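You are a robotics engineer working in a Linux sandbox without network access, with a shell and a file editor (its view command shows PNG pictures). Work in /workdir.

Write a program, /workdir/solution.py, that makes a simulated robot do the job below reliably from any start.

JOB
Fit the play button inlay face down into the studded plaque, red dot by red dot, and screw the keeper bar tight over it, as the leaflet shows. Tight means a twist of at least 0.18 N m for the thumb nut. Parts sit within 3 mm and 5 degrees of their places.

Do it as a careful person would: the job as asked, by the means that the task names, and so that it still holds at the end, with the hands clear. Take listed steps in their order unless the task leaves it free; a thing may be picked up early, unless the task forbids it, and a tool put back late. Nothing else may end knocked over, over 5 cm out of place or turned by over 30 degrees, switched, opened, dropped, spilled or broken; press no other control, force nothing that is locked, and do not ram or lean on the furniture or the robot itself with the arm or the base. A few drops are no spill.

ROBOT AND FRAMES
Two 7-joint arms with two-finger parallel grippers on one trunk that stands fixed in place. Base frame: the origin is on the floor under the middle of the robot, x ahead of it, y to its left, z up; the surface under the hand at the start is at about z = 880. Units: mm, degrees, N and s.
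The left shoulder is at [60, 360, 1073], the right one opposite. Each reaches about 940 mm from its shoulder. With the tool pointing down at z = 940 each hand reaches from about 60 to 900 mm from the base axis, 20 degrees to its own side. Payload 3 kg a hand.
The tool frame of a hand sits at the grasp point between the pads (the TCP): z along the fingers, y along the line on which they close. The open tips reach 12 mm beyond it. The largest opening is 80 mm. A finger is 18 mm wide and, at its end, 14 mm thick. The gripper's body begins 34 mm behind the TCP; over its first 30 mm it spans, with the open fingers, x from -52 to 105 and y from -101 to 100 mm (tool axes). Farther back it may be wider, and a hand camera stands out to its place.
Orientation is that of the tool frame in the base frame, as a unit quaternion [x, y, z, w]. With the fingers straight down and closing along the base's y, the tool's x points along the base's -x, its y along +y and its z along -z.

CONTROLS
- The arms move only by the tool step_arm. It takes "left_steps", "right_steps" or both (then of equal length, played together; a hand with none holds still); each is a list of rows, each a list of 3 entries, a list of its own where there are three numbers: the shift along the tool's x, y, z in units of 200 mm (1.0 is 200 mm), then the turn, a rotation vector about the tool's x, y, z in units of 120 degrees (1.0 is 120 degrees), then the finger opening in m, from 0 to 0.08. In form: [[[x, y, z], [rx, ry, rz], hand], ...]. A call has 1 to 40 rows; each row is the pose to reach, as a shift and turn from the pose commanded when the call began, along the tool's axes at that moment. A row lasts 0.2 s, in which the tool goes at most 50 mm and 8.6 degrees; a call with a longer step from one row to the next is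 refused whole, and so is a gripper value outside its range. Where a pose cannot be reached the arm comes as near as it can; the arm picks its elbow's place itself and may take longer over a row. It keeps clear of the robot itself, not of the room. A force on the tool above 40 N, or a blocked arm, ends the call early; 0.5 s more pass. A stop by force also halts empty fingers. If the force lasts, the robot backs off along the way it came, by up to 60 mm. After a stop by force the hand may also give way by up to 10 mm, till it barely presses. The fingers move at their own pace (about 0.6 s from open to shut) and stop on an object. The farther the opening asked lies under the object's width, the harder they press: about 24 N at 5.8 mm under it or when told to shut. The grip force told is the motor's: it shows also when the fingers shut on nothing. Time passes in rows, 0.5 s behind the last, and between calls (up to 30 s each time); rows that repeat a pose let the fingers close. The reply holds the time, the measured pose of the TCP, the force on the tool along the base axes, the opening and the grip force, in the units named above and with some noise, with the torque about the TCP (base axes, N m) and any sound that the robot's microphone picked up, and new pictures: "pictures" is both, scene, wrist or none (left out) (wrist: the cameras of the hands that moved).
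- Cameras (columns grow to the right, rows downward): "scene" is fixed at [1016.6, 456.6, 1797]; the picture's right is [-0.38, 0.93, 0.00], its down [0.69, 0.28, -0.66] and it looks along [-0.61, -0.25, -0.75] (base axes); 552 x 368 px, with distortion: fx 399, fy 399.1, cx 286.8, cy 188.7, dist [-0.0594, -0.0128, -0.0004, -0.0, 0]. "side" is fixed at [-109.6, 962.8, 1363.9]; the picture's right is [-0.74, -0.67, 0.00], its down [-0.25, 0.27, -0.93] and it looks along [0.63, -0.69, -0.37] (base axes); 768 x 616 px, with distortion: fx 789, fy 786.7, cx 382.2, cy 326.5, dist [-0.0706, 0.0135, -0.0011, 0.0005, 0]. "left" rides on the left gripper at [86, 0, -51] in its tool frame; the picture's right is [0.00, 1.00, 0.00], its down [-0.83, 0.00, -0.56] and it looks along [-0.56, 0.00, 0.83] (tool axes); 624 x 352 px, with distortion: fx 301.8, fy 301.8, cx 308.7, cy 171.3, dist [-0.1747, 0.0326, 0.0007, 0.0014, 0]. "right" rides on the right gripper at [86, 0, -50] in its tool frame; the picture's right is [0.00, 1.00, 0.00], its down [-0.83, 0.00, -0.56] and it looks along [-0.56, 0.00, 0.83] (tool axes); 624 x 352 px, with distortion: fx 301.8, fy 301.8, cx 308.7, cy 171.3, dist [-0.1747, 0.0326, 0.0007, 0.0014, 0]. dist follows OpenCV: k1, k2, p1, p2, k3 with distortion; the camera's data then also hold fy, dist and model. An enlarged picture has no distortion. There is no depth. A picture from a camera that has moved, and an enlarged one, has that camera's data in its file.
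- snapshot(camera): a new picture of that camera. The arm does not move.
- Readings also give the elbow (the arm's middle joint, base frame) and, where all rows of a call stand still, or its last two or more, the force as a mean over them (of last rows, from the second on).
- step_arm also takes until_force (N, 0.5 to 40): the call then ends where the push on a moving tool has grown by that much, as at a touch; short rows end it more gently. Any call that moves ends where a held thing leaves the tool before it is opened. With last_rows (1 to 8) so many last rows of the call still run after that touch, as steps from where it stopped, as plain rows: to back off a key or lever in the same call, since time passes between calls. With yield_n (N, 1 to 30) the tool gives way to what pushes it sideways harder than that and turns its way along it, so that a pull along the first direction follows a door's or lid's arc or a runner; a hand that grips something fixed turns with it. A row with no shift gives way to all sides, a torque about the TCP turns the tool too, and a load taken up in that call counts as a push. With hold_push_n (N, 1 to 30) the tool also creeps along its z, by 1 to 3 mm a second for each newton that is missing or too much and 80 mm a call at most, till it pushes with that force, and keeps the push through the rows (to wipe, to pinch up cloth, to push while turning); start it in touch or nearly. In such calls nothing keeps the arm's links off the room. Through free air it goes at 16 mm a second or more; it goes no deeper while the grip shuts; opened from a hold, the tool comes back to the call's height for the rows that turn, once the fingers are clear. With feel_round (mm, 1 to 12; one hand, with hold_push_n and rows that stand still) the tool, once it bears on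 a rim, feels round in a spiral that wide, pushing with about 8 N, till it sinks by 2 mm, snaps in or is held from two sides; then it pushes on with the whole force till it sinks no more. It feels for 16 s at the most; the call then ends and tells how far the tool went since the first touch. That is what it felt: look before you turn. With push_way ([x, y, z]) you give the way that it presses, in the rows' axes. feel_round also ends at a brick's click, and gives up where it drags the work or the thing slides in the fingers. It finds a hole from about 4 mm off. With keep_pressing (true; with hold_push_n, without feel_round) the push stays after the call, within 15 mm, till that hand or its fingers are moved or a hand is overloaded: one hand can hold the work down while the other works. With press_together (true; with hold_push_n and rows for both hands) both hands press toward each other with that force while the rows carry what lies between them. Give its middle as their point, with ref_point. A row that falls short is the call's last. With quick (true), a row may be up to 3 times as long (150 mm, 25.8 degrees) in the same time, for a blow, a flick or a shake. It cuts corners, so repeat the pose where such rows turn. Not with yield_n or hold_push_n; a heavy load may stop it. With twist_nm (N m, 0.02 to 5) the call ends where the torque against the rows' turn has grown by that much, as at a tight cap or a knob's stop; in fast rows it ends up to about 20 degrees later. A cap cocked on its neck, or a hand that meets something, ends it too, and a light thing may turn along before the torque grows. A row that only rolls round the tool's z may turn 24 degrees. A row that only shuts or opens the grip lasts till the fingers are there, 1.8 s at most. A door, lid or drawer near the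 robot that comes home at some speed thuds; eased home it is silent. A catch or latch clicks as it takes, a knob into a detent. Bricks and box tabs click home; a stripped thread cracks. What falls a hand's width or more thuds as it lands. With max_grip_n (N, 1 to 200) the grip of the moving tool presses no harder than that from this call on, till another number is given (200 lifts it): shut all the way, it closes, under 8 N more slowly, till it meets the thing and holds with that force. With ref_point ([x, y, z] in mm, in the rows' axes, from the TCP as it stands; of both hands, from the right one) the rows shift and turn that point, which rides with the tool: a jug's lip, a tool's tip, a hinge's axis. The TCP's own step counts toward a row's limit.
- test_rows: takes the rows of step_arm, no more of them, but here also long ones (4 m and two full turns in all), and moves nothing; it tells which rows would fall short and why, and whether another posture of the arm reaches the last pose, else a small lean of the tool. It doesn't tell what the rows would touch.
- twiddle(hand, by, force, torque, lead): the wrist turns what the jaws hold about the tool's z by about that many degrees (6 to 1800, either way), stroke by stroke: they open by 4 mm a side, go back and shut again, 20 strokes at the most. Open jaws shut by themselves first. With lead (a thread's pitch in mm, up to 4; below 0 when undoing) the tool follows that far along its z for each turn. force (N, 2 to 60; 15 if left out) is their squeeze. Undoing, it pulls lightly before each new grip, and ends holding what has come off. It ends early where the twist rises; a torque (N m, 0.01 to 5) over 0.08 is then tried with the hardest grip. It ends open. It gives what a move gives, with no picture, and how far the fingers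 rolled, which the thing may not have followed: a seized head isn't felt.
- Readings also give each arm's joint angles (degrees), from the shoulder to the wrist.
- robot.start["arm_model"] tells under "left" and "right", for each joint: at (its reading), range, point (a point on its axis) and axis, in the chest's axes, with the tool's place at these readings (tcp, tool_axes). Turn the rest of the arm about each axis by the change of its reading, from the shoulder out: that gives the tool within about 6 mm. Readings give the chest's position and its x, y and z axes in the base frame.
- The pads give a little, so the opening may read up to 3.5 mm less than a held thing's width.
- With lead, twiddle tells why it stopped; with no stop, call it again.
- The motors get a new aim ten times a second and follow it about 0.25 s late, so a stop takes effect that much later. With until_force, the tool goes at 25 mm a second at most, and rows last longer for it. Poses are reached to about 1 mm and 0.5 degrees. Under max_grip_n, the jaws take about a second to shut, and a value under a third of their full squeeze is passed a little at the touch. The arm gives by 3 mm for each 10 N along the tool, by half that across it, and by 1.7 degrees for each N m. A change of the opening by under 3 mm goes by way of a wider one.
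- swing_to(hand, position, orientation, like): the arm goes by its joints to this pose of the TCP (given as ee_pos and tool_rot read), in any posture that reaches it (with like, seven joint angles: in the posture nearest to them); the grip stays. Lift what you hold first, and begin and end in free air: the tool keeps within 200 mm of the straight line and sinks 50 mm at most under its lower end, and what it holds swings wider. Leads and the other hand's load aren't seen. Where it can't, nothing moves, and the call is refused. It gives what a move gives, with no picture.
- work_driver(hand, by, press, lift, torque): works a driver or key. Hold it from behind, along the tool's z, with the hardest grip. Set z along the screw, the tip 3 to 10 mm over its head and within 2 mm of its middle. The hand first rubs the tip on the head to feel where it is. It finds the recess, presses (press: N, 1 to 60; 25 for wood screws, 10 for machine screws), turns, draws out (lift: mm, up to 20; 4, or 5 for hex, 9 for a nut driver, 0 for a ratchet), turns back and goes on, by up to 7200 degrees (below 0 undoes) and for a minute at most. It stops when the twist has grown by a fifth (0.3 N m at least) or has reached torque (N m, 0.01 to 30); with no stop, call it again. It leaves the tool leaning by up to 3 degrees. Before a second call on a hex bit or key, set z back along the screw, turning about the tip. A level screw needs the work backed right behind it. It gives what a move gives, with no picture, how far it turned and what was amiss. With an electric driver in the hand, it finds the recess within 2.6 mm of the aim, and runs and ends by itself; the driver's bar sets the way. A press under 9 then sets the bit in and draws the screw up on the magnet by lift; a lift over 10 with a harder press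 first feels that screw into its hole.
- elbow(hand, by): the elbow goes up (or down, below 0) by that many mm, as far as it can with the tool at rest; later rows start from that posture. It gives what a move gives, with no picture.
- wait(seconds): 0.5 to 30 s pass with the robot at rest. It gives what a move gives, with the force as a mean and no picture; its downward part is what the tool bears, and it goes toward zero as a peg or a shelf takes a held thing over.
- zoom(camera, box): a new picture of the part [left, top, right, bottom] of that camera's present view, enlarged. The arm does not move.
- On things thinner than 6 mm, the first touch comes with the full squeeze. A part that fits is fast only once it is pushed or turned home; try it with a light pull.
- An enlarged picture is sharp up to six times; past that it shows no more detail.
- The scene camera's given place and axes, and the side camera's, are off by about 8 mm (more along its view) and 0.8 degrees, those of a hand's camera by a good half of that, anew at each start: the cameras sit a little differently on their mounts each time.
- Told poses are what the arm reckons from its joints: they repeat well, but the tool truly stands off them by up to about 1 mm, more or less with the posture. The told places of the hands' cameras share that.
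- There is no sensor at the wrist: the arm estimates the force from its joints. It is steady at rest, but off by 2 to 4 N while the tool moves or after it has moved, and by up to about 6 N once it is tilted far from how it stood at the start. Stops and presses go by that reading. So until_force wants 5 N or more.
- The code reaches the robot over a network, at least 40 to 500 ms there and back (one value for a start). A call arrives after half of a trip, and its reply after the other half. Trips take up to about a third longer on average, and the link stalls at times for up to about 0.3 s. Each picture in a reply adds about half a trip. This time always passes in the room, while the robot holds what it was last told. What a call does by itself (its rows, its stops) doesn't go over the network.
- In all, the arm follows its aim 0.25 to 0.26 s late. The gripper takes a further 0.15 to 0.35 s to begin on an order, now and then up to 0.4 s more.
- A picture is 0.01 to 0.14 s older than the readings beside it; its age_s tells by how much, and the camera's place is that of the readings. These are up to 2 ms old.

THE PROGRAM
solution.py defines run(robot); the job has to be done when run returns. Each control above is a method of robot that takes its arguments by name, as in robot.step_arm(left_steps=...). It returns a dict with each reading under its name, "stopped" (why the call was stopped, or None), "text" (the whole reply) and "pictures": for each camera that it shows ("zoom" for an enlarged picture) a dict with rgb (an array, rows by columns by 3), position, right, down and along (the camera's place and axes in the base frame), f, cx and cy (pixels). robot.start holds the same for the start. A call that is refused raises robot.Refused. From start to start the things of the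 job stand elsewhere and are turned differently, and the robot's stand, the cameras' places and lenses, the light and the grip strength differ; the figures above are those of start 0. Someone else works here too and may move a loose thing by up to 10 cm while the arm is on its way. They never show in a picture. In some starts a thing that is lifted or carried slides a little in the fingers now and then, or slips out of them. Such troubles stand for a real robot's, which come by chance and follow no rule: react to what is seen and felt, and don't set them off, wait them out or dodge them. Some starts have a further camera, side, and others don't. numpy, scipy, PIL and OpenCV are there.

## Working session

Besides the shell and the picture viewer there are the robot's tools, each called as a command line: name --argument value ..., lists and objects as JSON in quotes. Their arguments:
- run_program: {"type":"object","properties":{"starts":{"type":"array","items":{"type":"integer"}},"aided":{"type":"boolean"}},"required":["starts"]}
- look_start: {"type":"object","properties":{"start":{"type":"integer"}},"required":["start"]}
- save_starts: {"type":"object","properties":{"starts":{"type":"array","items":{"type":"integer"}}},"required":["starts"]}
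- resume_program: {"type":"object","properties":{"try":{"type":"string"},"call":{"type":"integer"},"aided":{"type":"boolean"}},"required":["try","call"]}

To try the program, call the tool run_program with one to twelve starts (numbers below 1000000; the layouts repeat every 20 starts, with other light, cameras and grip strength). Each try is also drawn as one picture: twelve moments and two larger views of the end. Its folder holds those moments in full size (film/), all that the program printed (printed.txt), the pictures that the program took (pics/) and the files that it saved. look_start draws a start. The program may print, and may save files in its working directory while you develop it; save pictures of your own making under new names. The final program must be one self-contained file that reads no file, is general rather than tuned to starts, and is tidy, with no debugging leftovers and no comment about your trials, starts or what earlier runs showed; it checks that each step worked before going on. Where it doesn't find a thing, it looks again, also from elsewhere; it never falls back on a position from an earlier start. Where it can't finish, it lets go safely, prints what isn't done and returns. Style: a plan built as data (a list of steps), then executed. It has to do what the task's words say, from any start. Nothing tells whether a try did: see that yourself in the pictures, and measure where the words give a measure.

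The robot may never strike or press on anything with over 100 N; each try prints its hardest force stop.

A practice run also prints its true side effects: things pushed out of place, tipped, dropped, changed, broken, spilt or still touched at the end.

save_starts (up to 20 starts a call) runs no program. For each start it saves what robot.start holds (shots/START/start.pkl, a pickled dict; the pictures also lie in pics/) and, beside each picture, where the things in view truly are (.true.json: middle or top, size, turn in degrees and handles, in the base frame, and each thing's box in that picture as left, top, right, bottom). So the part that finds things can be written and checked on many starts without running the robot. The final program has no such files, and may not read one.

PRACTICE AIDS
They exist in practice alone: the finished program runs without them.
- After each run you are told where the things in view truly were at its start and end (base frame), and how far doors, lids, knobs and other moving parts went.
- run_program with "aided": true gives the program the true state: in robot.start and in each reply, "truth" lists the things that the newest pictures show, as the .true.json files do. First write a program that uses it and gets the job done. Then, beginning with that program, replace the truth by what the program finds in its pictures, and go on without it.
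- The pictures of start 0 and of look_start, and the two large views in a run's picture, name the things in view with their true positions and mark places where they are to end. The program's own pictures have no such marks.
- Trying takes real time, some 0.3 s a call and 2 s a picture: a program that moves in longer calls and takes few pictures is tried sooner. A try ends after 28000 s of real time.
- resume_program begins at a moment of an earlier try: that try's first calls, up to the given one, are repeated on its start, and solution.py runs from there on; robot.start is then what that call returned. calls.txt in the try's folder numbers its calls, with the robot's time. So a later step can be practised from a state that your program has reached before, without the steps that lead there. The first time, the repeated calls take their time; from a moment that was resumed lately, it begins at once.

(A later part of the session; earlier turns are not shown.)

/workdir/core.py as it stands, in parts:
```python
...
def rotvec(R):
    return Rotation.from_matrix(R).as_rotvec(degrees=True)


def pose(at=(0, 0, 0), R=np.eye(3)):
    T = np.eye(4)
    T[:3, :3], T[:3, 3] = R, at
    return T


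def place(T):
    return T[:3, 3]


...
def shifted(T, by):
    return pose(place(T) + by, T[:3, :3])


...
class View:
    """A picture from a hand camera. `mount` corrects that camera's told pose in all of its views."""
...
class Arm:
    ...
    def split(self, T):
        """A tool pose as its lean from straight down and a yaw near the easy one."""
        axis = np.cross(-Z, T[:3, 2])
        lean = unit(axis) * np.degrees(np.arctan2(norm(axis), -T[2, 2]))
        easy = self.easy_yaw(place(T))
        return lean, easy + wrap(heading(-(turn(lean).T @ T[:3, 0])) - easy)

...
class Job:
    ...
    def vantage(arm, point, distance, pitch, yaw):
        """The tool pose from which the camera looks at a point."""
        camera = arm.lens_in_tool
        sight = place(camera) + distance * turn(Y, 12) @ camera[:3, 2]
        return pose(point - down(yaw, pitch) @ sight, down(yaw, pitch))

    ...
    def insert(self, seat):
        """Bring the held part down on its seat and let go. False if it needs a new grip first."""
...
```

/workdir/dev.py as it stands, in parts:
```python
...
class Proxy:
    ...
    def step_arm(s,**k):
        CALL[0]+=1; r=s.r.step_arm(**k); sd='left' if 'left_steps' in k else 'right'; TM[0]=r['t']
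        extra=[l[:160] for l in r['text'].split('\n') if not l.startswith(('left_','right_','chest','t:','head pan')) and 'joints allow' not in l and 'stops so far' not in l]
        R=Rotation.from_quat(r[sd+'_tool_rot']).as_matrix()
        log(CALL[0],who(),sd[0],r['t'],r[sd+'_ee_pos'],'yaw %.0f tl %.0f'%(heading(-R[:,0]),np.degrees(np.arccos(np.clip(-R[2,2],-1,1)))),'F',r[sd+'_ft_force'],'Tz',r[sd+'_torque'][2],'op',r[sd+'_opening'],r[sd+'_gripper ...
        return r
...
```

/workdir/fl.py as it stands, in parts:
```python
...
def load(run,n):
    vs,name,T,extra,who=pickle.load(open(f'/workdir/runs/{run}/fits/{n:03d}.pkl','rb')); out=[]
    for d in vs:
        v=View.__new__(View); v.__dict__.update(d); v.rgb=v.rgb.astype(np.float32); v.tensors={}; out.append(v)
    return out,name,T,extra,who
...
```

run_program --starts '[227,222,223,225,226,229,231,234,238,235,224,248]'

```text
start 227: the program ran to its end; ended at 699 s after 362 calls; force stops 0; side effects: none; picture: runs/029_start227/film.png
truly, at the start (base frame, mm): play button inlay middle [655.0, 145.0, 908.0], turned -90.0 degrees; keeper bar middle [694.0, -184.0, 899.0], turned 9.0 degrees; thumb nut middle [603.0, -333.0, 886.0], turned -147.0 degrees; thumb nut middle [535.0, -273.0, 890.0], turned 91.0 degrees; studded plaque middle [655.0, -30.0, 918.0], turned -90.0 degrees; button kit board middle [655.0, -30.0, 892.0], turned -90.0 degrees
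truly, at the end (base frame, mm): play button inlay middle [680.0, -31.0, 910.0], turned -91.0 degrees; keeper bar middle [679.0, -31.0, 920.0], turned 89.0 degrees; thumb nut middle [681.0, 26.0, 931.0], turned -36.0 degrees; thumb nut middle [679.0, -88.0, 931.0], turned 158.0 degrees; play button leaflet middle [659.0, 461.0, 1013.0], turned -88.0 degrees; paint pyramid middle [726.0, -480.0, 903.0], turned -91.0 degrees
truly, parts that move: glue gun switch slides from 0 (shut) to 8 (open) mm: 0 at the start, 0 to 0 on the way, 0 at the end; curing start key slides from 0 (shut) to 2 (open) mm: -0 at the start, -0 to -0 on the way, -0 at the end; glue gun trigger slides from 0 (shut) to 10 (open) mm: -0 at the start, -0 to -0 on the way, -0 at the end
done: find the plaque
done: measure it with the right camera
done: measure it with the left camera
done: fit the inlay into the pocket
the keeper bar is no longer where it was; trying again
done: lay the keeper bar over the studs
done: put a nut on the right stud
done: run the right nut down
the thumb nut left the fingers; trying again
done: put a nut on the left stud
the nut bears 0.35 N m
done: tighten the left nut
the nut bears 0.21 N m
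done: tighten the right nut
the nut bears 0.27 N m
done: go over the left nut again
the nut bears 0.34 N m
done: go over the right nut again
the inlay sits 0.9 mm and 1.0 degrees from its place
the keeper bar sits 1.4 mm and 1.2 degrees from its place
the thumb nut sits 0.7 mm and 0.2 degrees from its place
the thumb nut sits 0.9 mm and 0.5 degrees from its place
done: check the work

start 222: the program ran to its end; ended at 526 s after 337 calls; force stops 0; side effects: none; picture: runs/029_start222/film.png
truly, at the start (base frame, mm): play button inlay middle [555.0, 145.0, 908.0], turned -90.0 degrees; keeper bar middle [644.0, -226.0, 899.0], turned 165.0 degrees; thumb nut middle [473.0, -238.0, 901.0], turned 30.0 degrees; thumb nut middle [490.0, -326.0, 886.0], turned 78.0 degrees; paint pyramid middle [626.0, -480.0, 903.0], turned -91.0 degrees; studded plaque middle [555.0, -30.0, 918.0], turned -90.0 degrees; painted plaque middle [689.0, -523.0, 936.0], turned -90.0 degrees; button kit board middle [555.0, -30.0, 892.0], turned -90.0 degrees; mixing cup middle [725.0, 65.0, 908.0], turned -90.0 degrees; paint pyramid middle [643.0, -585.0, 903.0], turned -79.0 degrees; paint pyramid middle [748.0, -470.0, 903.0], turned -52.0 degrees; glue gun switch middle [893.0, 115.0, 1001.0], slid to 0.0 (shut 0.0, open 8.0); resin mould middle [740.0, 225.0, 888.0], turned -90.0 degrees; hot glue gun middle [874.0, 115.0, 949.0], turned 180.0 degrees; lid middle [900.0, 235.0, 1008.0], turned -80.0 degrees; glue gun trigger middle [879.0, 115.0, 935.0], slid to -0.0 (shut 0.0, open 10.0)
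truly, at the end (base frame, mm): play button inlay middle [580.0, -30.0, 910.0], turned -91.0 degrees; keeper bar middle [579.0, -30.0, 920.0], turned -91.0 degrees; thumb nut middle [579.0, -88.0, 931.0], turned -165.0 degrees; thumb nut middle [581.0, 26.0, 931.0], turned 159.0 degrees; play button leaflet middle [559.0, 480.0, 1013.0], turned -95.0 degrees; paint pyramid middle [626.0, -480.0, 903.0], turned -91.0 degrees; painted plaque middle [689.0, -523.0, 936.0], turned -90.0 degrees; lid middle [735.0, 535.0, 936.0], turned -90.0 degrees; paint pyramid middle [643.0, -585.0, 903.0], turned -79.0 degrees; paint pyramid middle [748.0, -470.0, 903.0], turned -52.0 degrees
truly, parts that move: glue gun switch slides from 0 (shut) to 8 (open) mm: 0 at the start, 0 to 0 on the way, 0 at the end; glue gun trigger slides from 0 (shut) to 10 (open) mm: -0 at the start, -0 to -0 on the way, -0 at the end
done: find the plaque
done: measure it with the right camera
done: measure it with the left camera
done: fit the inlay into the pocket
done: lay the keeper bar over the studs
done: put a nut on the right stud
done: run the right nut down
the thumb nut left the fingers; trying again
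done: put a nut on the left stud
the nut bears 0.27 N m
done: tighten the left nut
the nut bears 0.29 N m
done: tighten the right nut
the nut bears 0.41 N m
done: go over the left nut again
the nut bears 0.33 N m
done: go over the right nut again
the inlay sits 0.5 mm and 0.4 degrees from its place
the keeper bar sits 1.3 mm and 0.9 degrees from its place
the thumb nut sits 0.4 mm and 0.1 degrees from its place
the thumb nut sits 0.6 mm and 0.9 degrees from its place
done: check the work

start 223: the program ran to its end; ended at 609 s after 329 calls; force stops 0; side effects: none; picture: runs/029_start223/film.png
truly, at the start (base frame, mm): play button inlay middle [505.0, 95.0, 908.0], turned -90.0 degrees; keeper bar middle [552.0, -216.0, 899.0], turned -17.0 degrees; thumb nut middle [402.0, -274.0, 901.0], turned 118.0 degrees; thumb nut middle [524.0, -354.0, 886.0], turned -40.0 degrees; studded plaque middle [505.0, -80.0, 918.0], turned -90.0 degrees; button kit board middle [505.0, -80.0, 892.0], turned -90.0 degrees; mixing cup middle [675.0, 15.0, 908.0], turned -90.0 degrees; paint pyramid middle [576.0, -530.0, 903.0], turned -91.0 degrees; painted plaque middle [639.0, -573.0, 936.0], turned -90.0 degrees; glue gun switch middle [843.0, 65.0, 1001.0], slid to 0.0 (shut 0.0, open 8.0); paint pyramid middle [593.0, -635.0, 903.0], turned -79.0 degrees; resin mould middle [690.0, 175.0, 888.0], turned -90.0 degrees; hot glue gun middle [824.0, 65.0, 949.0], turned 180.0 degrees; paint pyramid middle [697.0, -520.0, 903.0], turned -52.0 degrees; glue gun trigger middle [829.0, 65.0, 935.0], slid to -0.0 (shut 0.0, open 10.0); lid middle [850.0, 185.0, 1008.0], turned -80.0 degrees
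truly, at the end (base frame, mm): play button inlay middle [529.0, -81.0, 910.0], turned -91.0 degrees; keeper bar middle [529.0, -81.0, 920.0], turned -91.0 degrees; thumb nut middle [531.0, -24.0, 931.0], turned 121.0 degrees; thumb nut middle [529.0, -137.0, 931.0], turned 138.0 degrees; play button leaflet middle [506.0, 417.0, 1013.0], turned -90.0 degrees; paint pyramid middle [576.0, -530.0, 903.0], turned -91.0 degrees; lid middle [685.0, 485.0, 936.0], turned -90.0 degrees; painted plaque middle [639.0, -573.0, 936.0], turned -90.0 degrees; glitter jar middle [685.0, 485.0, 909.0], turned -90.0 degrees; paint pyramid middle [697.0, -520.0, 903.0], turned -52.0 degrees; paint pyramid middle [593.0, -635.0, 903.0], turned -79.0 degrees; resin scale tare button middle [679.0, 575.0, 899.0], slid to -0.0 (shut 0.0, open 2.0)
truly, parts that move: glue gun switch slides from 0 (shut) to 8 (open) mm: 0 at the start, 0 to 0 on the way, 0 at the end; glue gun trigger slides from 0 (shut) to 10 (open) mm: -0 at the start, -0 to -0 on the way, -0 at the end; resin scale tare button slides from 0 (shut) to 2 (open) mm: -0 at the start, -0 to -0 on the way, -0 at the end
done: find the plaque
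done: measure it with the right camera
done: measure it with the left camera
done: fit the inlay into the pocket
the keeper bar is no longer where it was; trying again
done: lay the keeper bar over the studs
done: put a nut on the right stud
done: run the right nut down
done: put a nut on the left stud
the nut bears 0.24 N m
done: tighten the left nut
the nut bears 0.26 N m
done: tighten the right nut
the nut bears 0.21 N m
done: go over the left nut again
the nut bears 0.28 N m
done: go over the right nut again
the inlay sits 1.1 mm and 0.6 degrees from its place
the keeper bar sits 1.3 mm and 0.8 degrees from its place
the thumb nut sits 0.1 mm and 0.3 degrees from its place
the thumb nut sits 0.1 mm and 0.2 degrees from its place
done: check the work

start 225: the program ran to its end; ended at 595 s after 333 calls; force stops 0; side effects: none; picture: runs/029_start225/film.png
truly, at the start (base frame, mm): play button inlay middle [505.0, 195.0, 908.0], turned -90.0 degrees; keeper bar middle [505.0, -115.0, 899.0], turned 0.0 degrees; thumb nut middle [401.0, -170.0, 901.0], turned -68.0 degrees; thumb nut middle [568.0, -239.0, 901.0], turned -34.0 degrees; glue gun switch middle [843.0, 165.0, 1001.0], slid to 0.0 (shut 0.0, open 8.0); mixing cup middle [675.0, 115.0, 908.0], turned -90.0 degrees; lid middle [850.0, 285.0, 1008.0], turned -80.0 degrees; resin mould middle [690.0, 275.0, 888.0], turned -90.0 degrees; hot glue gun middle [824.0, 165.0, 949.0], turned 180.0 degrees; glue gun trigger middle [829.0, 165.0, 935.0], slid to -0.0 (shut 0.0, open 10.0); painted plaque middle [639.0, -473.0, 936.0], turned -90.0 degrees; paint pyramid middle [576.0, -430.0, 903.0], turned -91.0 degrees; resin bottle middle [850.0, 285.0, 946.0], turned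 -80.0 degrees; studded plaque middle [505.0, 20.0, 918.0], turned -90.0 degrees; button kit board middle [505.0, 20.0, 892.0], turned -90.0 degrees; paint pyramid middle [698.0, -420.0, 903.0], turned -52.0 degrees
truly, at the end (base frame, mm): play button inlay middle [529.0, 19.0, 910.0], turned -91.0 degrees; keeper bar middle [529.0, 19.0, 920.0], turned -91.0 degrees; thumb nut middle [531.0, 76.0, 931.0], turned -61.0 degrees; thumb nut middle [529.0, -38.0, 931.0], turned 125.0 degrees; play button leaflet middle [511.0, 533.0, 1013.0], turned -98.0 degrees; painted plaque middle [639.0, -473.0, 936.0], turned -90.0 degrees; paint pyramid middle [576.0, -430.0, 903.0], turned -91.0 degrees; paint pyramid middle [593.0, -535.0, 903.0], turned -79.0 degrees; paint pyramid middle [698.0, -420.0, 903.0], turned -52.0 degrees; lid middle [685.0, 585.0, 936.0], turned -90.0 degrees; resin mould middle [690.0, 275.0, 888.0], turned -90.0 degrees; paint pyramid middle [717.0, -534.0, 903.0], turned -82.0 degrees; glitter jar middle [685.0, 585.0, 909.0], turned -90.0 degrees
truly, parts that move: glue gun switch slides from 0 (shut) to 8 (open) mm: 0 at the start, 0 to 0 on the way, 0 at the end; glue gun trigger slides from 0 (shut) to 10 (open) mm: -0 at the start, -0 to -0 on the way, -0 at the end
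done: find the plaque
done: measure it with the right camera
done: measure it with the left camera
done: fit the inlay into the pocket
done: lay the keeper bar over the studs
the thumb nut left the fingers; trying again
done: put a nut on the right stud
done: run the right nut down
done: put a nut on the left stud
the nut bears 0.28 N m
done: tighten the left nut
the nut bears 0.33 N m
done: tighten the right nut
the nut bears 0.34 N m
done: go over the left nut again
the nut bears 0.35 N m
done: go over the right nut again
the inlay sits 0.9 mm and 0.4 degrees from its place
the keeper bar sits 1.5 mm and 0.8 degrees from its place
the thumb nut sits 0.3 mm and 0.4 degrees from its place
the thumb nut sits 0.5 mm and 0.3 degrees from its place
done: check the work

start 226: the program ran to its end; ended at 510 s after 300 calls; force stops 0; side effects: none; picture: runs/029_start226/film.png
truly, at the start (base frame, mm): play button inlay middle [655.0, 195.0, 908.0], turned -90.0 degrees; keeper bar middle [655.0, -115.0, 899.0], turned 0.0 degrees; thumb nut middle [758.0, -257.0, 886.0], turned 5.0 degrees; thumb nut middle [570.0, -180.0, 901.0], turned -55.0 degrees; studded plaque middle [655.0, 20.0, 918.0], turned -90.0 degrees; button kit board middle [655.0, 20.0, 892.0], turned -90.0 degrees; paint pyramid middle [726.0, -430.0, 903.0], turned -91.0 degrees; painted plaque middle [789.0, -473.0, 936.0], turned -90.0 degrees; mixing cup middle [825.0, 115.0, 908.0], turned -90.0 degrees; paint pyramid middle [743.0, -535.0, 903.0], turned -79.0 degrees; paint pyramid middle [847.0, -420.0, 903.0], turned -52.0 degrees; resin mould middle [840.0, 275.0, 888.0], turned -90.0 degrees; paint pyramid middle [867.0, -534.0, 903.0], turned -82.0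 degrees; play button leaflet middle [648.0, 512.0, 1013.0], turned -87.0 degrees
truly, at the end (base frame, mm): play button inlay middle [679.0, 20.0, 910.0], turned -91.0 degrees; keeper bar middle [679.0, 20.0, 920.0], turned -91.0 degrees; thumb nut middle [679.0, -37.0, 931.0], turned -12.0 degrees; thumb nut middle [681.0, 77.0, 931.0], turned -44.0 degrees; play button leaflet middle [648.0, 512.0, 1013.0], turned -87.0 degrees; paint pyramid middle [726.0, -430.0, 903.0], turned -91.0 degrees; painted plaque middle [789.0, -473.0, 936.0], turned -90.0 degrees
truly, parts that move: glue gun switch slides from 0 (shut) to 8 (open) mm: 0 at the start, 0 to 0 on the way, 0 at the end; glue gun trigger slides from 0 (shut) to 10 (open) mm: -0 at the start, -0 to -0 on the way, -0 at the end
done: find the plaque
done: measure it with the right camera
done: measure it with the left camera
done: fit the inlay into the pocket
done: lay the keeper bar over the studs
done: put a nut on the right stud
done: run the right nut down
done: put a nut on the left stud
the nut bears 0.22 N m
done: tighten the left nut
the nut bears 0.35 N m
done: tighten the right nut
the nut bears 0.30 N m
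done: go over the left nut again
the nut bears 0.32 N m
done: go over the right nut again
the inlay sits 0.9 mm and 0.3 degrees from its place
the keeper bar sits 1.5 mm and 1.0 degrees from its place
the thumb nut sits 0.3 mm and 0.3 degrees from its place
the thumb nut sits 0.7 mm and 0.2 degrees from its place
done: check the work

start 229: the program ran to its end; ended at 471 s after 340 calls; force stops 0; side effects: none; picture: runs/029_start229/film.png
truly, at the start (base frame, mm): play button inlay middle [505.0, 245.0, 908.0], turned -90.0 degrees; keeper bar middle [505.0, -65.0, 899.0], turned 0.0 degrees; thumb nut middle [496.0, -200.0, 892.0], turned 22.0 degrees; thumb nut middle [428.0, 185.0, 901.0], turned -60.0 degrees; paint pyramid middle [576.0, -380.0, 903.0], turned -91.0 degrees; painted plaque middle [639.0, -423.0, 936.0], turned -90.0 degrees; paint pyramid middle [698.0, -370.0, 903.0], turned -52.0 degrees; paint pyramid middle [593.0, -485.0, 903.0], turned -79.0 degrees; studded plaque middle [505.0, 70.0, 918.0], turned -90.0 degrees; cork mat middle [750.0, -25.0, 882.0], turned -89.0 degrees; button kit board middle [505.0, 70.0, 892.0], turned -90.0 degrees; paint pyramid middle [717.0, -484.0, 903.0], turned -82.0 degrees; play button leaflet middle [497.0, 610.0, 1013.0], turned -89.0 degrees; mixing cup middle [675.0, 165.0, 908.0], turned -90.0 degrees; resin mould middle [690.0, 325.0, 888.0], turned -90.0 degrees
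truly, at the end (base frame, mm): play button inlay middle [530.0, 71.0, 910.0], turned -90.0 degrees; keeper bar middle [531.0, 71.0, 920.0], turned 90.0 degrees; thumb nut middle [496.0, -200.0, 892.0], turned 22.0 degrees; thumb nut middle [452.0, 282.0, 901.0], turned -71.0 degrees; painted plaque middle [639.0, -423.0, 936.0], turned -90.0 degrees; play button leaflet middle [497.0, 610.0, 1013.0], turned -89.0 degrees; paint pyramid middle [576.0, -380.0, 903.0], turned -91.0 degrees; paint pyramid middle [593.0, -485.0, 903.0], turned -79.0 degrees; paint pyramid middle [698.0, -370.0, 903.0], turned -52.0 degrees; resin mould middle [690.0, 325.0, 888.0], turned -90.0 degrees; paint pyramid middle [717.0, -484.0, 903.0], turned -82.0 degrees; lid middle [685.0, 635.0, 936.0], turned -90.0 degrees; lid middle [850.0, 335.0, 1008.0], turned -80.0 degrees
truly, parts that move: glue gun switch slides from 0 (shut) to 8 (open) mm: 0 at the start, 0 to 0 on the way, 0 at the end; glue gun trigger slides from 0 (shut) to 10 (open) mm: -0 at the start, -0 to -0 on the way, -0 at the end
done: find the plaque
done: measure it with the right camera
done: measure it with the left camera
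done: fit the inlay into the pocket
done: lay the keeper bar over the studs
the thumb nut is no longer where it was; trying again
the right arm falls short; trying again
the right arm falls short; trying again
the right arm falls short; trying again
the right arm falls short; trying again
the right arm falls short; trying again
the right arm falls short; trying again
the right arm falls short; trying again
the right arm falls short; trying again
the right arm falls short; trying again
the right arm falls short; trying again
the right arm falls short; trying again
the right arm falls short; trying again
the right arm falls short; trying again
the right arm falls short; trying again
the right arm falls short; trying again
the right arm falls short; trying again
the right arm falls short; trying again
the right arm falls short; trying again
the right arm falls short; trying again
the right arm falls short; trying again
the right arm falls short; trying again
the right arm falls short; trying again
the right arm falls short; trying again
Stopped: the thumb nut could not be put in place. Not done: put a nut on the right stud; run the right nut down; put a nut on the left stud; tighten the left nut; tighten the right nut; go over the left nut again; go over the right nut again; check the work

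start 231: the program ran to its end; ended at 992 s after 579 calls; force stops 0; side effects: none; picture: runs/029_start231/film.png
truly, at the start (base frame, mm): play button inlay middle [505.0, 145.0, 908.0], turned -90.0 degrees; keeper bar middle [384.0, -206.0, 891.0], turned -89.0 degrees; thumb nut middle [486.0, -307.0, 886.0], turned -126.0 degrees; thumb nut middle [556.0, -320.0, 886.0], turned 108.0 degrees; mixing cup middle [675.0, 65.0, 908.0], turned -90.0 degrees; glue gun switch middle [843.0, 115.0, 1001.0], slid to 0.0 (shut 0.0, open 8.0); hot glue gun middle [824.0, 115.0, 949.0], turned 180.0 degrees; studded plaque middle [505.0, -30.0, 918.0], turned -90.0 degrees; glue gun trigger middle [829.0, 115.0, 935.0], slid to -0.0 (shut 0.0, open 10.0); button kit board middle [505.0, -30.0, 892.0], turned -90.0 degrees; lid middle [850.0, 235.0, 1008.0], turned -80.0 degrees; resin mould middle [690.0, 225.0, 888.0], turned -90.0 degrees; cork mat middle [750.0, -125.0, 882.0], turned -88.0 degrees; paint pyramid middle [576.0, -480.0, 903.0], turned -91.0 degrees; resin bottle middle [850.0, 235.0, 946.0], turned -80.0 degrees; painted plaque middle [639.0, -523.0, 936.0], turned -90.0 degrees
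truly, at the end (base frame, mm): play button inlay middle [531.0, -30.0, 910.0], turned -90.0 degrees; keeper bar middle [531.0, -30.0, 920.0], turned -90.0 degrees; thumb nut middle [532.0, 28.0, 931.0], turned -102.0 degrees; thumb nut middle [532.0, -86.0, 931.0], turned 53.0 degrees; play button leaflet middle [502.0, 470.0, 1013.0], turned -86.0 degrees; painted plaque middle [639.0, -523.0, 936.0], turned -90.0 degrees; paint pyramid middle [576.0, -480.0, 903.0], turned -91.0 degrees; lid middle [685.0, 535.0, 936.0], turned -90.0 degrees; paint pyramid middle [593.0, -585.0, 903.0], turned -79.0 degrees; paint pyramid middle [698.0, -470.0, 903.0], turned -52.0 degrees; glitter jar middle [685.0, 535.0, 909.0], turned -90.0 degrees
truly, parts that move: glue gun switch slides from 0 (shut) to 8 (open) mm: 0 at the start, 0 to 0 on the way, 0 at the end; glue gun trigger slides from 0 (shut) to 10 (open) mm: -0 at the start, -0 to -0 on the way, -0 at the end
done: find the plaque
done: measure it with the right camera
done: measure it with the left camera
done: fit the inlay into the pocket
done: lay the keeper bar over the studs
the thumb nut left the fingers; trying again
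the thumb nut left the fingers; trying again
done: put a nut on the right stud
done: run the right nut down
done: put a nut on the left stud
the nut bears 0.24 N m
done: tighten the left nut
the nut bears 0.22 N m
done: tighten the right nut
the nut bears 0.29 N m
done: go over the left nut again
the nut bears 0.24 N m
done: go over the right nut again
the inlay sits 1.0 mm and 0.4 degrees from its place
the keeper bar sits 1.4 mm and 0.8 degrees from its place
the thumb nut sits 0.6 mm and 0.2 degrees from its place
the thumb nut sits 0.6 mm and 0.1 degrees from its place
done: check the work

start 234: the program ran to its end; ended at 567 s after 336 calls; force stops 0; side effects: none; picture: runs/029_start234/film.png
truly, at the start (base frame, mm): play button inlay middle [655.0, 145.0, 908.0], turned -90.0 degrees; keeper bar middle [607.0, -183.0, 899.0], turned 9.0 degrees; thumb nut middle [694.0, -263.0, 901.0], turned 131.0 degrees; thumb nut middle [569.0, -325.0, 886.0], turned -149.0 degrees; studded plaque middle [655.0, -30.0, 918.0], turned -90.0 degrees; mixing cup middle [825.0, 65.0, 908.0], turned -90.0 degrees; button kit board middle [655.0, -30.0, 892.0], turned -90.0 degrees; resin mould middle [840.0, 225.0, 888.0], turned -90.0 degrees; paint pyramid middle [726.0, -480.0, 903.0], turned -91.0 degrees; glue gun switch middle [993.0, 115.0, 1001.0], slid to 0.0 (shut 0.0, open 8.0); lid middle [1000.0, 235.0, 1008.0], turned -80.0 degrees; painted plaque middle [789.0, -523.0, 936.0], turned -90.0 degrees; hot glue gun middle [974.0, 115.0, 949.0], turned 180.0 degrees; glue gun trigger middle [979.0, 115.0, 935.0], slid to -0.0 (shut 0.0, open 10.0); play button leaflet middle [649.0, 508.0, 1013.0], turned -88.0 degrees; resin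 bottle middle [1000.0, 235.0, 946.0], turned -80.0 degrees
truly, at the end (base frame, mm): play button inlay middle [679.0, -30.0, 910.0], turned -91.0 degrees; keeper bar middle [679.0, -30.0, 920.0], turned 89.0 degrees; thumb nut middle [679.0, -88.0, 931.0], turned -56.0 degrees; thumb nut middle [681.0, 26.0, 931.0], turned -95.0 degrees; play button leaflet middle [649.0, 508.0, 1013.0], turned -88.0 degrees; paint pyramid middle [726.0, -480.0, 903.0], turned -91.0 degrees
truly, parts that move: glue gun switch slides from 0 (shut) to 8 (open) mm: 0 at the start, 0 to 0 on the way, 0 at the end; glue gun trigger slides from 0 (shut) to 10 (open) mm: -0 at the start, -0 to -0 on the way, -0 at the end
done: find the plaque
done: measure it with the right camera
done: measure it with the left camera
done: fit the inlay into the pocket
done: lay the keeper bar over the studs
done: put a nut on the right stud
done: run the right nut down
done: put a nut on the left stud
the nut bears 0.24 N m
done: tighten the left nut
the nut bears 0.32 N m
done: tighten the right nut
the nut bears 0.39 N m
done: go over the left nut again
the nut bears 0.29 N m
done: go over the right nut again
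the inlay sits 1.2 mm and 0.5 degrees from its place
the keeper bar sits 1.4 mm and 0.9 degrees from its place
the thumb nut sits 0.2 mm and 0.3 degrees from its place
the thumb nut sits 0.7 mm and 0.3 degrees from its place
done: check the work

start 238: the program ran to its end; ended at 588 s after 349 calls; force stops 0; side effects: none; picture: runs/029_start238/film.png
truly, at the start (base frame, mm): play button inlay middle [555.0, 245.0, 908.0], turned -90.0 degrees; keeper bar middle [643.0, -88.0, 899.0], turned 56.0 degrees; thumb nut middle [461.0, -215.0, 886.0], turned -156.0 degrees; thumb nut middle [454.0, -118.0, 901.0], turned -85.0 degrees; paint pyramid middle [626.0, -380.0, 903.0], turned -91.0 degrees; painted plaque middle [689.0, -423.0, 936.0], turned -90.0 degrees; paint pyramid middle [748.0, -370.0, 903.0], turned -52.0 degrees; studded plaque middle [555.0, 70.0, 918.0], turned -90.0 degrees; button kit board middle [555.0, 70.0, 892.0], turned -90.0 degrees; paint pyramid middle [643.0, -485.0, 903.0], turned -79.0 degrees; mixing cup middle [725.0, 165.0, 908.0], turned -90.0 degrees; paint pyramid middle [767.0, -484.0, 903.0], turned -82.0 degrees; resin mould middle [740.0, 325.0, 888.0], turned -90.0 degrees; glue gun switch middle [893.0, 215.0, 1001.0], slid to 0.0 (shut 0.0, open 8.0); cork mat middle [800.0, -25.0, 882.0], turned -88.0 degrees; play button leaflet middle [560.0, 599.0, 1013.0], turned -85.0 degrees
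truly, at the end (base frame, mm): play button inlay middle [579.0, 70.0, 910.0], turned -91.0 degrees; keeper bar middle [579.0, 70.0, 920.0], turned 89.0 degrees; thumb nut middle [581.0, 127.0, 931.0], turned -135.0 degrees; thumb nut middle [579.0, 13.0, 931.0], turned 57.0 degrees; play button leaflet middle [560.0, 599.0, 1013.0], turned -85.0 degrees; painted plaque middle [689.0, -423.0, 936.0], turned -90.0 degrees; paint pyramid middle [626.0, -380.0, 903.0], turned -91.0 degrees; paint pyramid middle [643.0, -485.0, 903.0], turned -79.0 degrees; paint pyramid middle [748.0, -370.0, 903.0], turned -52.0 degrees
truly, parts that move: glue gun switch slides from 0 (shut) to 8 (open) mm: 0 at the start, 0 to 0 on the way, 0 at the end; glue gun trigger slides from 0 (shut) to 10 (open) mm: -0 at the start, -0 to -0 on the way, -0 at the end
done: find the plaque
done: measure it with the right camera
done: measure it with the left camera
the inlay left the fingers; trying again
the inlay left the fingers; trying again
done: fit the inlay into the pocket
done: lay the keeper bar over the studs
done: put a nut on the right stud
done: run the right nut down
done: put a nut on the left stud
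the nut bears 0.28 N m
done: tighten the left nut
the nut bears 0.39 N m
done: tighten the right nut
the nut bears 0.27 N m
done: go over the left nut again
the nut bears 0.40 N m
done: go over the right nut again
the inlay sits 0.9 mm and 0.5 degrees from its place
the keeper bar sits 1.5 mm and 1.1 degrees from its place
the thumb nut sits 0.4 mm and 0.2 degrees from its place
the thumb nut sits 0.9 mm and 0.2 degrees from its place
done: check the work

start 235: the program ran to its end; ended at 530 s after 311 calls; force stops 0; side effects: none; picture: runs/029_start235/film.png
truly, at the start (base frame, mm): play button inlay middle [605.0, 245.0, 908.0], turned -90.0 degrees; keeper bar middle [553.0, -119.0, 899.0], turned -115.0 degrees; thumb nut middle [595.0, 174.0, 901.0], turned 96.0 degrees; thumb nut middle [660.0, -43.0, 901.0], turned 157.0 degrees; studded plaque middle [605.0, 70.0, 918.0], turned -90.0 degrees; button kit board middle [605.0, 70.0, 892.0], turned -90.0 degrees; paint pyramid middle [676.0, -380.0, 903.0], turned -91.0 degrees; painted plaque middle [739.0, -423.0, 936.0], turned -90.0 degrees; mixing cup middle [775.0, 165.0, 908.0], turned -90.0 degrees
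truly, at the end (base frame, mm): play button inlay middle [630.0, 70.0, 910.0], turned -91.0 degrees; keeper bar middle [629.0, 70.0, 920.0], turned -91.0 degrees; thumb nut middle [631.0, 126.0, 931.0], turned -66.0 degrees; thumb nut middle [629.0, 12.0, 931.0], turned 162.0 degrees; play button leaflet middle [609.0, 607.0, 1013.0], turned -91.0 degrees; paint pyramid middle [676.0, -380.0, 903.0], turned -91.0 degrees; painted plaque middle [739.0, -423.0, 936.0], turned -90.0 degrees; paint pyramid middle [693.0, -485.0, 903.0], turned -79.0 degrees
truly, parts that move: glue gun switch slides from 0 (shut) to 8 (open) mm: 0 at the start, 0 to 0 on the way, 0 at the end; glue gun trigger slides from 0 (shut) to 10 (open) mm: -0 at the start, -0 to -0 on the way, -0 at the end
done: find the plaque
done: measure it with the right camera
done: measure it with the left camera
done: fit the inlay into the pocket
done: lay the keeper bar over the studs
done: put a nut on the right stud
done: run the right nut down
done: put a nut on the left stud
the nut bears 0.28 N m
done: tighten the left nut
the nut bears 0.21 N m
done: tighten the right nut
the nut bears 0.37 N m
done: go over the left nut again
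the nut bears 0.27 N m
done: go over the right nut again
the inlay sits 1.3 mm and 1.0 degrees from its place
the keeper bar sits 1.5 mm and 0.9 degrees from its place
the thumb nut sits 0.3 mm and 0.2 degrees from its place
the thumb nut sits 0.3 mm and 0.5 degrees from its place
done: check the work

start 224: the program ran to its end; ended at 506 s after 335 calls; force stops 0; side effects: none; picture: runs/029_start224/film.png
truly, at the start (base frame, mm): play button inlay middle [555.0, 195.0, 908.0], turned -90.0 degrees; keeper bar middle [639.0, -191.0, 899.0], turned -117.0 degrees; thumb nut middle [435.0, -130.0, 890.0], turned -30.0 degrees; thumb nut middle [625.0, 125.0, 901.0], turned 58.0 degrees; studded plaque middle [555.0, 20.0, 918.0], turned -90.0 degrees; button kit board middle [555.0, 20.0, 892.0], turned -90.0 degrees; resin mould middle [740.0, 275.0, 888.0], turned -90.0 degrees; mixing cup middle [725.0, 115.0, 908.0], turned -90.0 degrees; lid middle [900.0, 285.0, 1008.0], turned -80.0 degrees; play button leaflet middle [541.0, 552.0, 1013.0], turned -92.0 degrees; glue gun switch middle [893.0, 165.0, 1001.0], slid to 0.0 (shut 0.0, open 8.0); paint pyramid middle [626.0, -430.0, 903.0], turned -91.0 degrees; hot glue gun middle [874.0, 165.0, 949.0], turned 180.0 degrees; glue gun trigger middle [879.0, 165.0, 935.0], slid to -0.0 (shut 0.0, open 10.0); cork mat middle [800.0, -75.0, 882.0], turned -89.0 degrees; resin bottle middle [900.0, 285.0, 946.0], turned -80.0 degrees
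truly, at the end (base frame, mm): play button inlay middle [580.0, 19.0, 910.0], turned -91.0 degrees; keeper bar middle [579.0, 19.0, 920.0], turned -91.0 degrees; thumb nut middle [581.0, 77.0, 931.0], turned -82.0 degrees; thumb nut middle [579.0, -37.0, 931.0], turned 53.0 degrees; play button leaflet middle [541.0, 552.0, 1013.0], turned -92.0 degrees; paint pyramid middle [626.0, -430.0, 903.0], turned -91.0 degrees; painted plaque middle [689.0, -473.0, 936.0], turned -90.0 degrees; paint pyramid middle [643.0, -535.0, 903.0], turned -79.0 degrees; paint pyramid middle [747.0, -420.0, 903.0], turned -52.0 degrees; lid middle [735.0, 585.0, 936.0], turned -90.0 degrees
truly, parts that move: glue gun switch slides from 0 (shut) to 8 (open) mm: 0 at the start, 0 to 0 on the way, 0 at the end; glue gun trigger slides from 0 (shut) to 10 (open) mm: -0 at the start, -0 to -0 on the way, -0 at the end
done: find the plaque
done: measure it with the right camera
done: measure it with the left camera
done: fit the inlay into the pocket
done: lay the keeper bar over the studs
done: put a nut on the right stud
done: run the right nut down
done: put a nut on the left stud
the nut bears 0.22 N m
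done: tighten the left nut
the nut bears 0.32 N m
done: tighten the right nut
the nut bears 0.31 N m
done: go over the left nut again
the nut bears 0.33 N m
done: go over the right nut again
the inlay sits 0.4 mm and 1.1 degrees from its place
the keeper bar sits 1.2 mm and 0.7 degrees from its place
the thumb nut sits 0.3 mm and 0.7 degrees from its place
the thumb nut sits 0.6 mm and 0.1 degrees from its place
done: check the work

start 248: the program ran to its end; ended at 507 s after 294 calls; force stops 0; side effects: none; picture: runs/029_start248/film.png
truly, at the start (base frame, mm): play button inlay middle [605.0, 145.0, 908.0], turned -90.0 degrees; keeper bar middle [654.0, -258.0, 899.0], turned -94.0 degrees; thumb nut middle [729.0, -242.0, 886.0], turned -74.0 degrees; thumb nut middle [549.0, -333.0, 886.0], turned 48.0 degrees; paint pyramid middle [676.0, -480.0, 903.0], turned -91.0 degrees; painted plaque middle [739.0, -523.0, 936.0], turned -90.0 degrees; studded plaque middle [605.0, -30.0, 918.0], turned -90.0 degrees; paint pyramid middle [693.0, -585.0, 903.0], turned -79.0 degrees; button kit board middle [605.0, -30.0, 892.0], turned -90.0 degrees; paint pyramid middle [798.0, -470.0, 903.0], turned -52.0 degrees
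truly, at the end (base frame, mm): play button inlay middle [630.0, -31.0, 910.0], turned -91.0 degrees; keeper bar middle [629.0, -31.0, 920.0], turned -91.0 degrees; thumb nut middle [630.0, -88.0, 931.0], turned 15.0 degrees; thumb nut middle [631.0, 26.0, 931.0], turned 73.0 degrees; play button leaflet middle [633.0, 521.0, 1013.0], turned -93.0 degrees; paint pyramid middle [676.0, -480.0, 903.0], turned -91.0 degrees; painted plaque middle [739.0, -523.0, 936.0], turned -90.0 degrees; paint pyramid middle [693.0, -585.0, 903.0], turned -79.0 degrees
truly, parts that move: glue gun switch slides from 0 (shut) to 8 (open) mm: 0 at the start, 0 to 0 on the way, 0 at the end; glue gun trigger slides from 0 (shut) to 10 (open) mm: -0 at the start, -0 to -0 on the way, -0 at the end
done: find the plaque
done: measure it with the right camera
done: measure it with the left camera
done: fit the inlay into the pocket
done: lay the keeper bar over the studs
done: put a nut on the right stud
done: run the right nut down
done: put a nut on the left stud
the nut bears 0.29 N m
done: tighten the left nut
the nut bears 0.50 N m
done: tighten the right nut
the nut bears 0.69 N m
done: go over the left nut again
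the nut bears 0.33 N m
done: go over the right nut again
the inlay sits 0.9 mm and 0.5 degrees from its place
the keeper bar sits 1.4 mm and 1.0 degrees from its place
the thumb nut sits 0.1 mm and 0.3 degrees from its place
the thumb nut sits 0.8 mm and 0.1 degrees from its place
done: check the work
```

View /workdir/runs/029_start229/film.png

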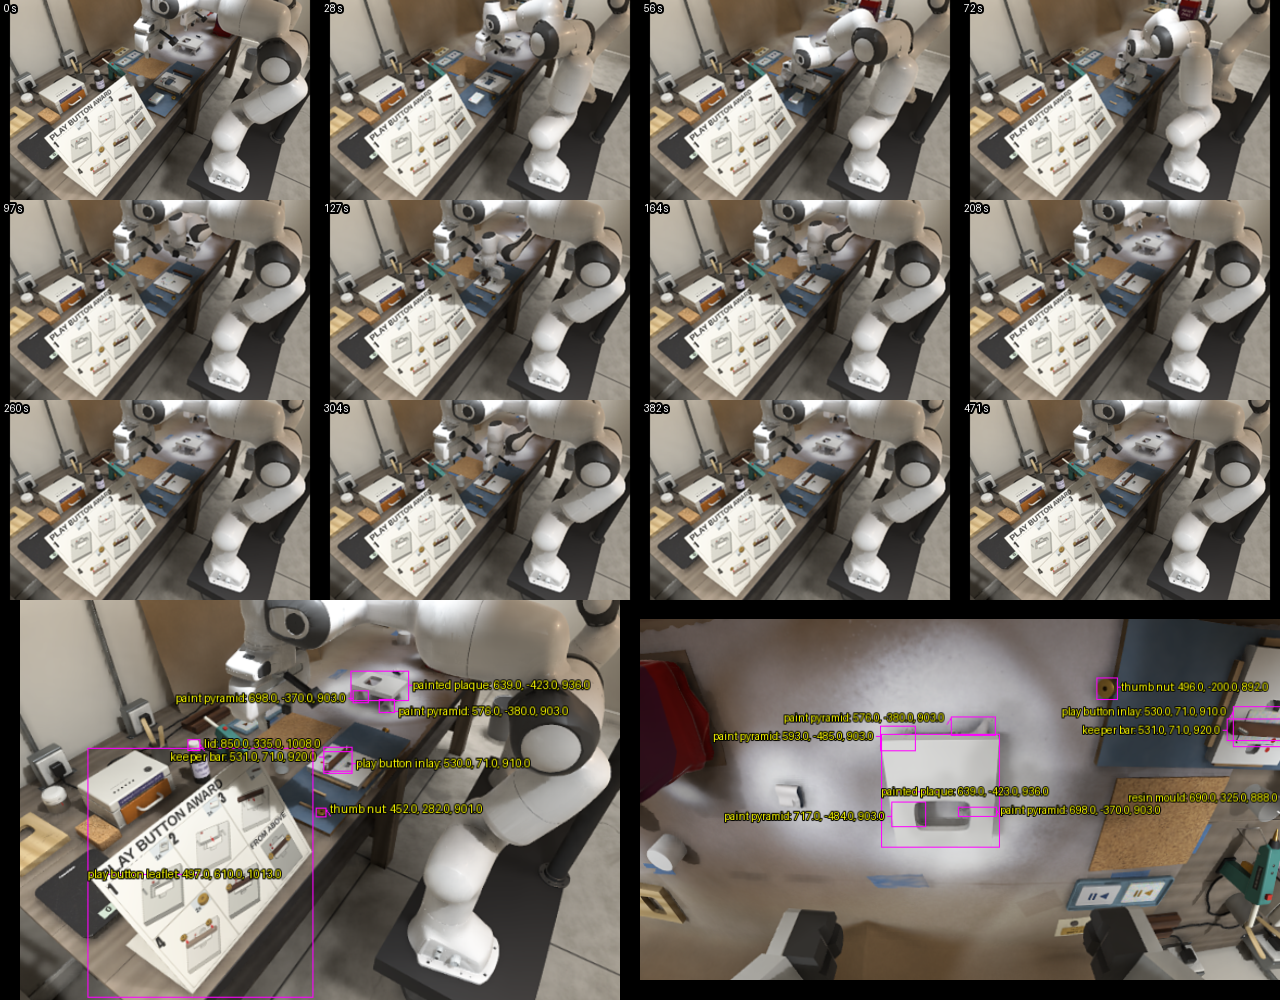

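```bash
cd /workdir; cp core.py good_029.py; sed -n 72,135p runs/029_start229/calls.txt | tr '\n' ';'; echo; python3 - <<'E'
import json,glob,numpy as np
for f in sorted(glob.glob('/workdir/runs/029_start229/pics/*.json'))[28:52]:
    j=json.load(open(f)); print(f.split('/')[-1], np.round(j['position']), np.round(j['along'],2), np.round(j['right'],2))
E
```

```text
72 131.0 s step_arm;73 131.1 s zoom;74 131.4 s zoom;75 135.4 s step_arm;76 135.6 s snapshot;77 138.4 s step_arm;78 138.6 s zoom;79 140.1 s step_arm;80 140.3 s zoom;81 144.4 s step_arm;82 147.2 s step_arm;83 147.3 s zoom;84 149.0 s step_arm;85 151.0 s step_arm;86 151.2 s zoom;87 151.5 s zoom;88 155.2 s step_arm;89 155.4 s snapshot;90 158.4 s step_arm;91 158.5 s zoom;92 160.0 s step_arm;93 160.8 s step_arm;94 161.9 s step_arm;95 163.9 s step_arm;96 164.1 s zoom;97 164.4 s zoom;98 167.6 s step_arm;99 167.8 s snapshot;100 170.9 s step_arm;101 171.0 s zoom;102 172.4 s step_arm;103 173.2 s step_arm;104 175.9 s swing_to;105 176.8 s step_arm;106 179.1 s step_arm;107 179.2 s zoom;108 179.5 s zoom;109 182.1 s step_arm;110 182.2 s snapshot;111 185.1 s step_arm;112 185.3 s zoom;113 186.7 s step_arm;114 187.5 s step_arm;115 188.6 s step_arm;116 190.8 s step_arm;117 190.9 s zoom;118 191.2 s zoom;119 194.4 s step_arm;120 194.6 s snapshot;121 197.5 s step_arm;122 197.7 s zoom;123 199.0 s step_arm;124 199.9 s step_arm;125 202.5 s swing_to;126 203.4 s step_arm;127 205.6 s step_arm;128 205.8 s zoom;129 206.1 s zoom;130 208.4 s step_arm;131 208.6 s snapshot;132 211.4 s step_arm;133 211.6 s zoom;134 213.0 s step_arm;135 213.9 s step_arm;
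084_zoom.json [ 531.  -14. 1023.] [-0.    0.55 -0.84] [-1. -0. -0.]
092_zoom.json [ 532.  -15. 1023.] [-0.    0.56 -0.83] [-1. -0.  0.]
093_zoom.json [ 532.  -15. 1023.] [-0.    0.56 -0.83] [-1. -0.  0.]
096_right.json [ 493.  -58. 1274.] [ 0.24 -0.   -0.97] [-0.  1. -0.]
098_zoom.json [ 409.  190. 1073.] [ 0.31 -0.   -0.95] [ 0.  1. -0.]
100_zoom.json [ 347.  184. 1051.] [ 0.67 -0.   -0.74] [ 0.  1. -0.]
104_zoom.json [407. 101. 975.] [ 0.15  0.54 -0.83] [-0.96  0.26  0.  ]
107_zoom.json [ 509.  -70. 1023.] [ 0.15  0.54 -0.83] [-0.96  0.26  0.  ]
108_zoom.json [ 509.  -70. 1023.] [ 0.15  0.54 -0.83] [-0.96  0.26  0.  ]
111_right.json [ 492.  -59. 1274.] [ 0.25 -0.   -0.97] [-0.01  1.   -0.  ]
113_zoom.json [ 438.  296. 1073.] [ 0.22 -0.23 -0.95] [ 0.71  0.7  -0.01]
120_zoom.json [ 469.   76. 1023.] [ 0.4  -0.4  -0.83] [0.71 0.7  0.  ]
121_zoom.json [ 470.   76. 1023.] [ 0.4  -0.4  -0.83] [0.71 0.7  0.  ]
123_right.json [ 492.  -60. 1274.] [ 0.25  0.01 -0.97] [-0.01  1.    0.  ]
125_zoom.json [ 436.  295. 1074.] [ 0.22 -0.22 -0.95] [0.71 0.71 0.  ]
132_zoom.json [ 445.   14. 1022.] [ 0.56 -0.   -0.83] [ 0.  1. -0.]
133_zoom.json [ 444.   14. 1022.] [ 0.56 -0.   -0.83] [-0.  1. -0.]
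135_right.json [ 493.  -58. 1274.] [ 0.24  0.   -0.97] [-0.  1. -0.]
138_zoom.json [ 438.  295. 1073.] [ 0.22 -0.22 -0.95] [ 0.7   0.71 -0.  ]
144_zoom.json [ 470.   76. 1022.] [ 0.4  -0.4  -0.83] [ 0.71  0.71 -0.  ]
145_zoom.json [ 470.   76. 1022.] [ 0.4  -0.4  -0.83] [ 0.71  0.71 -0.  ]
147_right.json [ 493.  -59. 1274.] [ 0.25  0.   -0.97] [-0.01  1.   -0.  ]
150_zoom.json [ 437.  295. 1074.] [ 0.22 -0.22 -0.95] [ 0.7   0.71 -0.  ]
156_zoom.json [ 446.   15. 1022.] [ 0.57 -0.   -0.82] [0. 1. 0.]
```

```bash
cd /workdir; cat > solution.py <<'E'
import sys,pickle; sys.path.insert(0,'/workdir')
import numpy as np
from core import *
def run(robot):
    s0=pickle.load(open('/workdir/shots/9/start.pkl','rb'))
    def extra(r): return [l[:400] for l in r['text'].split('\n') if not l.startswith(('left_','right_','chest','t:','head pan')) and 'stops so far' not in l]
    def T(r,s): return pose(r[s+'_ee_pos'],Rotation.from_quat(r[s+'_tool_rot']).as_matrix())
    def rows(A,B,n,op):
        D=inv(A)@B; return [[list(place(D)*k/n/200),list(rotvec(D[:3,:3])*k/n/120),op] for k in range(1,n+1)]
    r=robot.wait(seconds=0.5); A=T(r,'right'); print('right',place(A),r['right_joint angles'],'left',r['left_ee_pos'])
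    class arm: lens_in_tool=inv(T(s0,'right'))@View(s0['pictures']['right'],np.eye(4)).told
    B=Job.vantage(arm,np.array([452,282,901.]),174,-8,-45); print('goal',place(B))
    print(extra(robot.test_rows(right_steps=rows(A,B,4,0.04))))
    L=T(r,'left'); robot.step_arm(left_steps=rows(L,shifted(L,120*Y),4,0.08))
    print(extra(robot.test_rows(right_steps=rows(A,B,4,0.04))))
    r=robot.step_arm(right_steps=rows(A,B,4,0.04)); print(r['right_ee_pos'],extra(r))
E
```

```text
(no output)
```

resume_program --try "029_start229" --call 91 --aided true

```text
start 229: the program ran to its end; ended at 164 s after 5 calls; force stops 0; side effects: none; picture: runs/030_start229/film.png
truly, at the start (base frame, mm): play button inlay middle [505.0, 245.0, 908.0], turned -90.0 degrees; keeper bar middle [505.0, -65.0, 899.0], turned 0.0 degrees; thumb nut middle [496.0, -200.0, 892.0], turned 22.0 degrees; thumb nut middle [428.0, 185.0, 901.0], turned -60.0 degrees; paint pyramid middle [576.0, -380.0, 903.0], turned -91.0 degrees; painted plaque middle [639.0, -423.0, 936.0], turned -90.0 degrees; paint pyramid middle [698.0, -370.0, 903.0], turned -52.0 degrees; paint pyramid middle [593.0, -485.0, 903.0], turned -79.0 degrees; studded plaque middle [505.0, 70.0, 918.0], turned -90.0 degrees; cork mat middle [750.0, -25.0, 882.0], turned -89.0 degrees; button kit board middle [505.0, 70.0, 892.0], turned -90.0 degrees; paint pyramid middle [717.0, -484.0, 903.0], turned -82.0 degrees; play button leaflet middle [497.0, 610.0, 1013.0], turned -89.0 degrees; mixing cup middle [675.0, 165.0, 908.0], turned -90.0 degrees; resin mould middle [690.0, 325.0, 888.0], turned -90.0 degrees
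truly, at the end (base frame, mm): play button inlay middle [530.0, 71.0, 910.0], turned -90.0 degrees; keeper bar middle [531.0, 71.0, 920.0], turned 90.0 degrees; thumb nut middle [496.0, -200.0, 892.0], turned 22.0 degrees; thumb nut middle [452.0, 282.0, 901.0], turned -71.0 degrees; studded plaque middle [506.0, 71.0, 918.0], turned -90.0 degrees; button kit board middle [505.0, 70.0, 892.0], turned -90.0 degrees; mixing cup middle [675.0, 165.0, 908.0], turned -90.0 degrees; resin mould middle [690.0, 325.0, 888.0], turned -90.0 degrees; play button leaflet middle [497.0, 610.0, 1013.0], turned -89.0 degrees; glue gun trigger middle [829.0, 215.0, 935.0], slid to -0.0 (shut 0.0, open 10.0); hot glue gun middle [824.0, 215.0, 949.0], turned 180.0 degrees; glue gun switch middle [843.0, 215.0, 1001.0], slid to 0.0 (shut 0.0, open 8.0); lid middle [850.0, 335.0, 1008.0], turned -80.0 degrees; resin bottle middle [850.0, 335.0, 946.0], turned -80.0 degrees; cork mat middle [750.0, -25.0, 882.0], turned -89.0 degrees
truly, parts that move: glue gun switch slides from 0 (shut) to 8 (open) mm: 0 at the start, 0 to 0 on the way, 0 at the end; glue gun trigger slides from 0 (shut) to 10 (open) mm: -0 at the start, -0 to -0 on the way, -0 at the end
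right [ 487.2  245.9 1000.8] [34.1, 40.5, 24.6, 74.5, -0.2, 65.5, 98.3] left [480.1, 400.2, 1249.2]
goal [ 456.10284496  277.79278608 1013.72637787]
['right hand would fall short: row 4 (row 4: the arm would meet the other arm; short by 12.0 mm and 6.0 degrees; no clear posture reaches the last pose from here; it does with the tool turned by [15.0, 0.0, 1.0] degrees about the base axes)']
['every row is in reach']
[456.3, 277.2, 1013.7] ["right joints allow a turn about the tool's z of: [10.0, -330.0]"]
```

```bash
cd /workdir; cp solution.py exp_short.py; cp good_029.py solution.py
```

```text
(no output)
```

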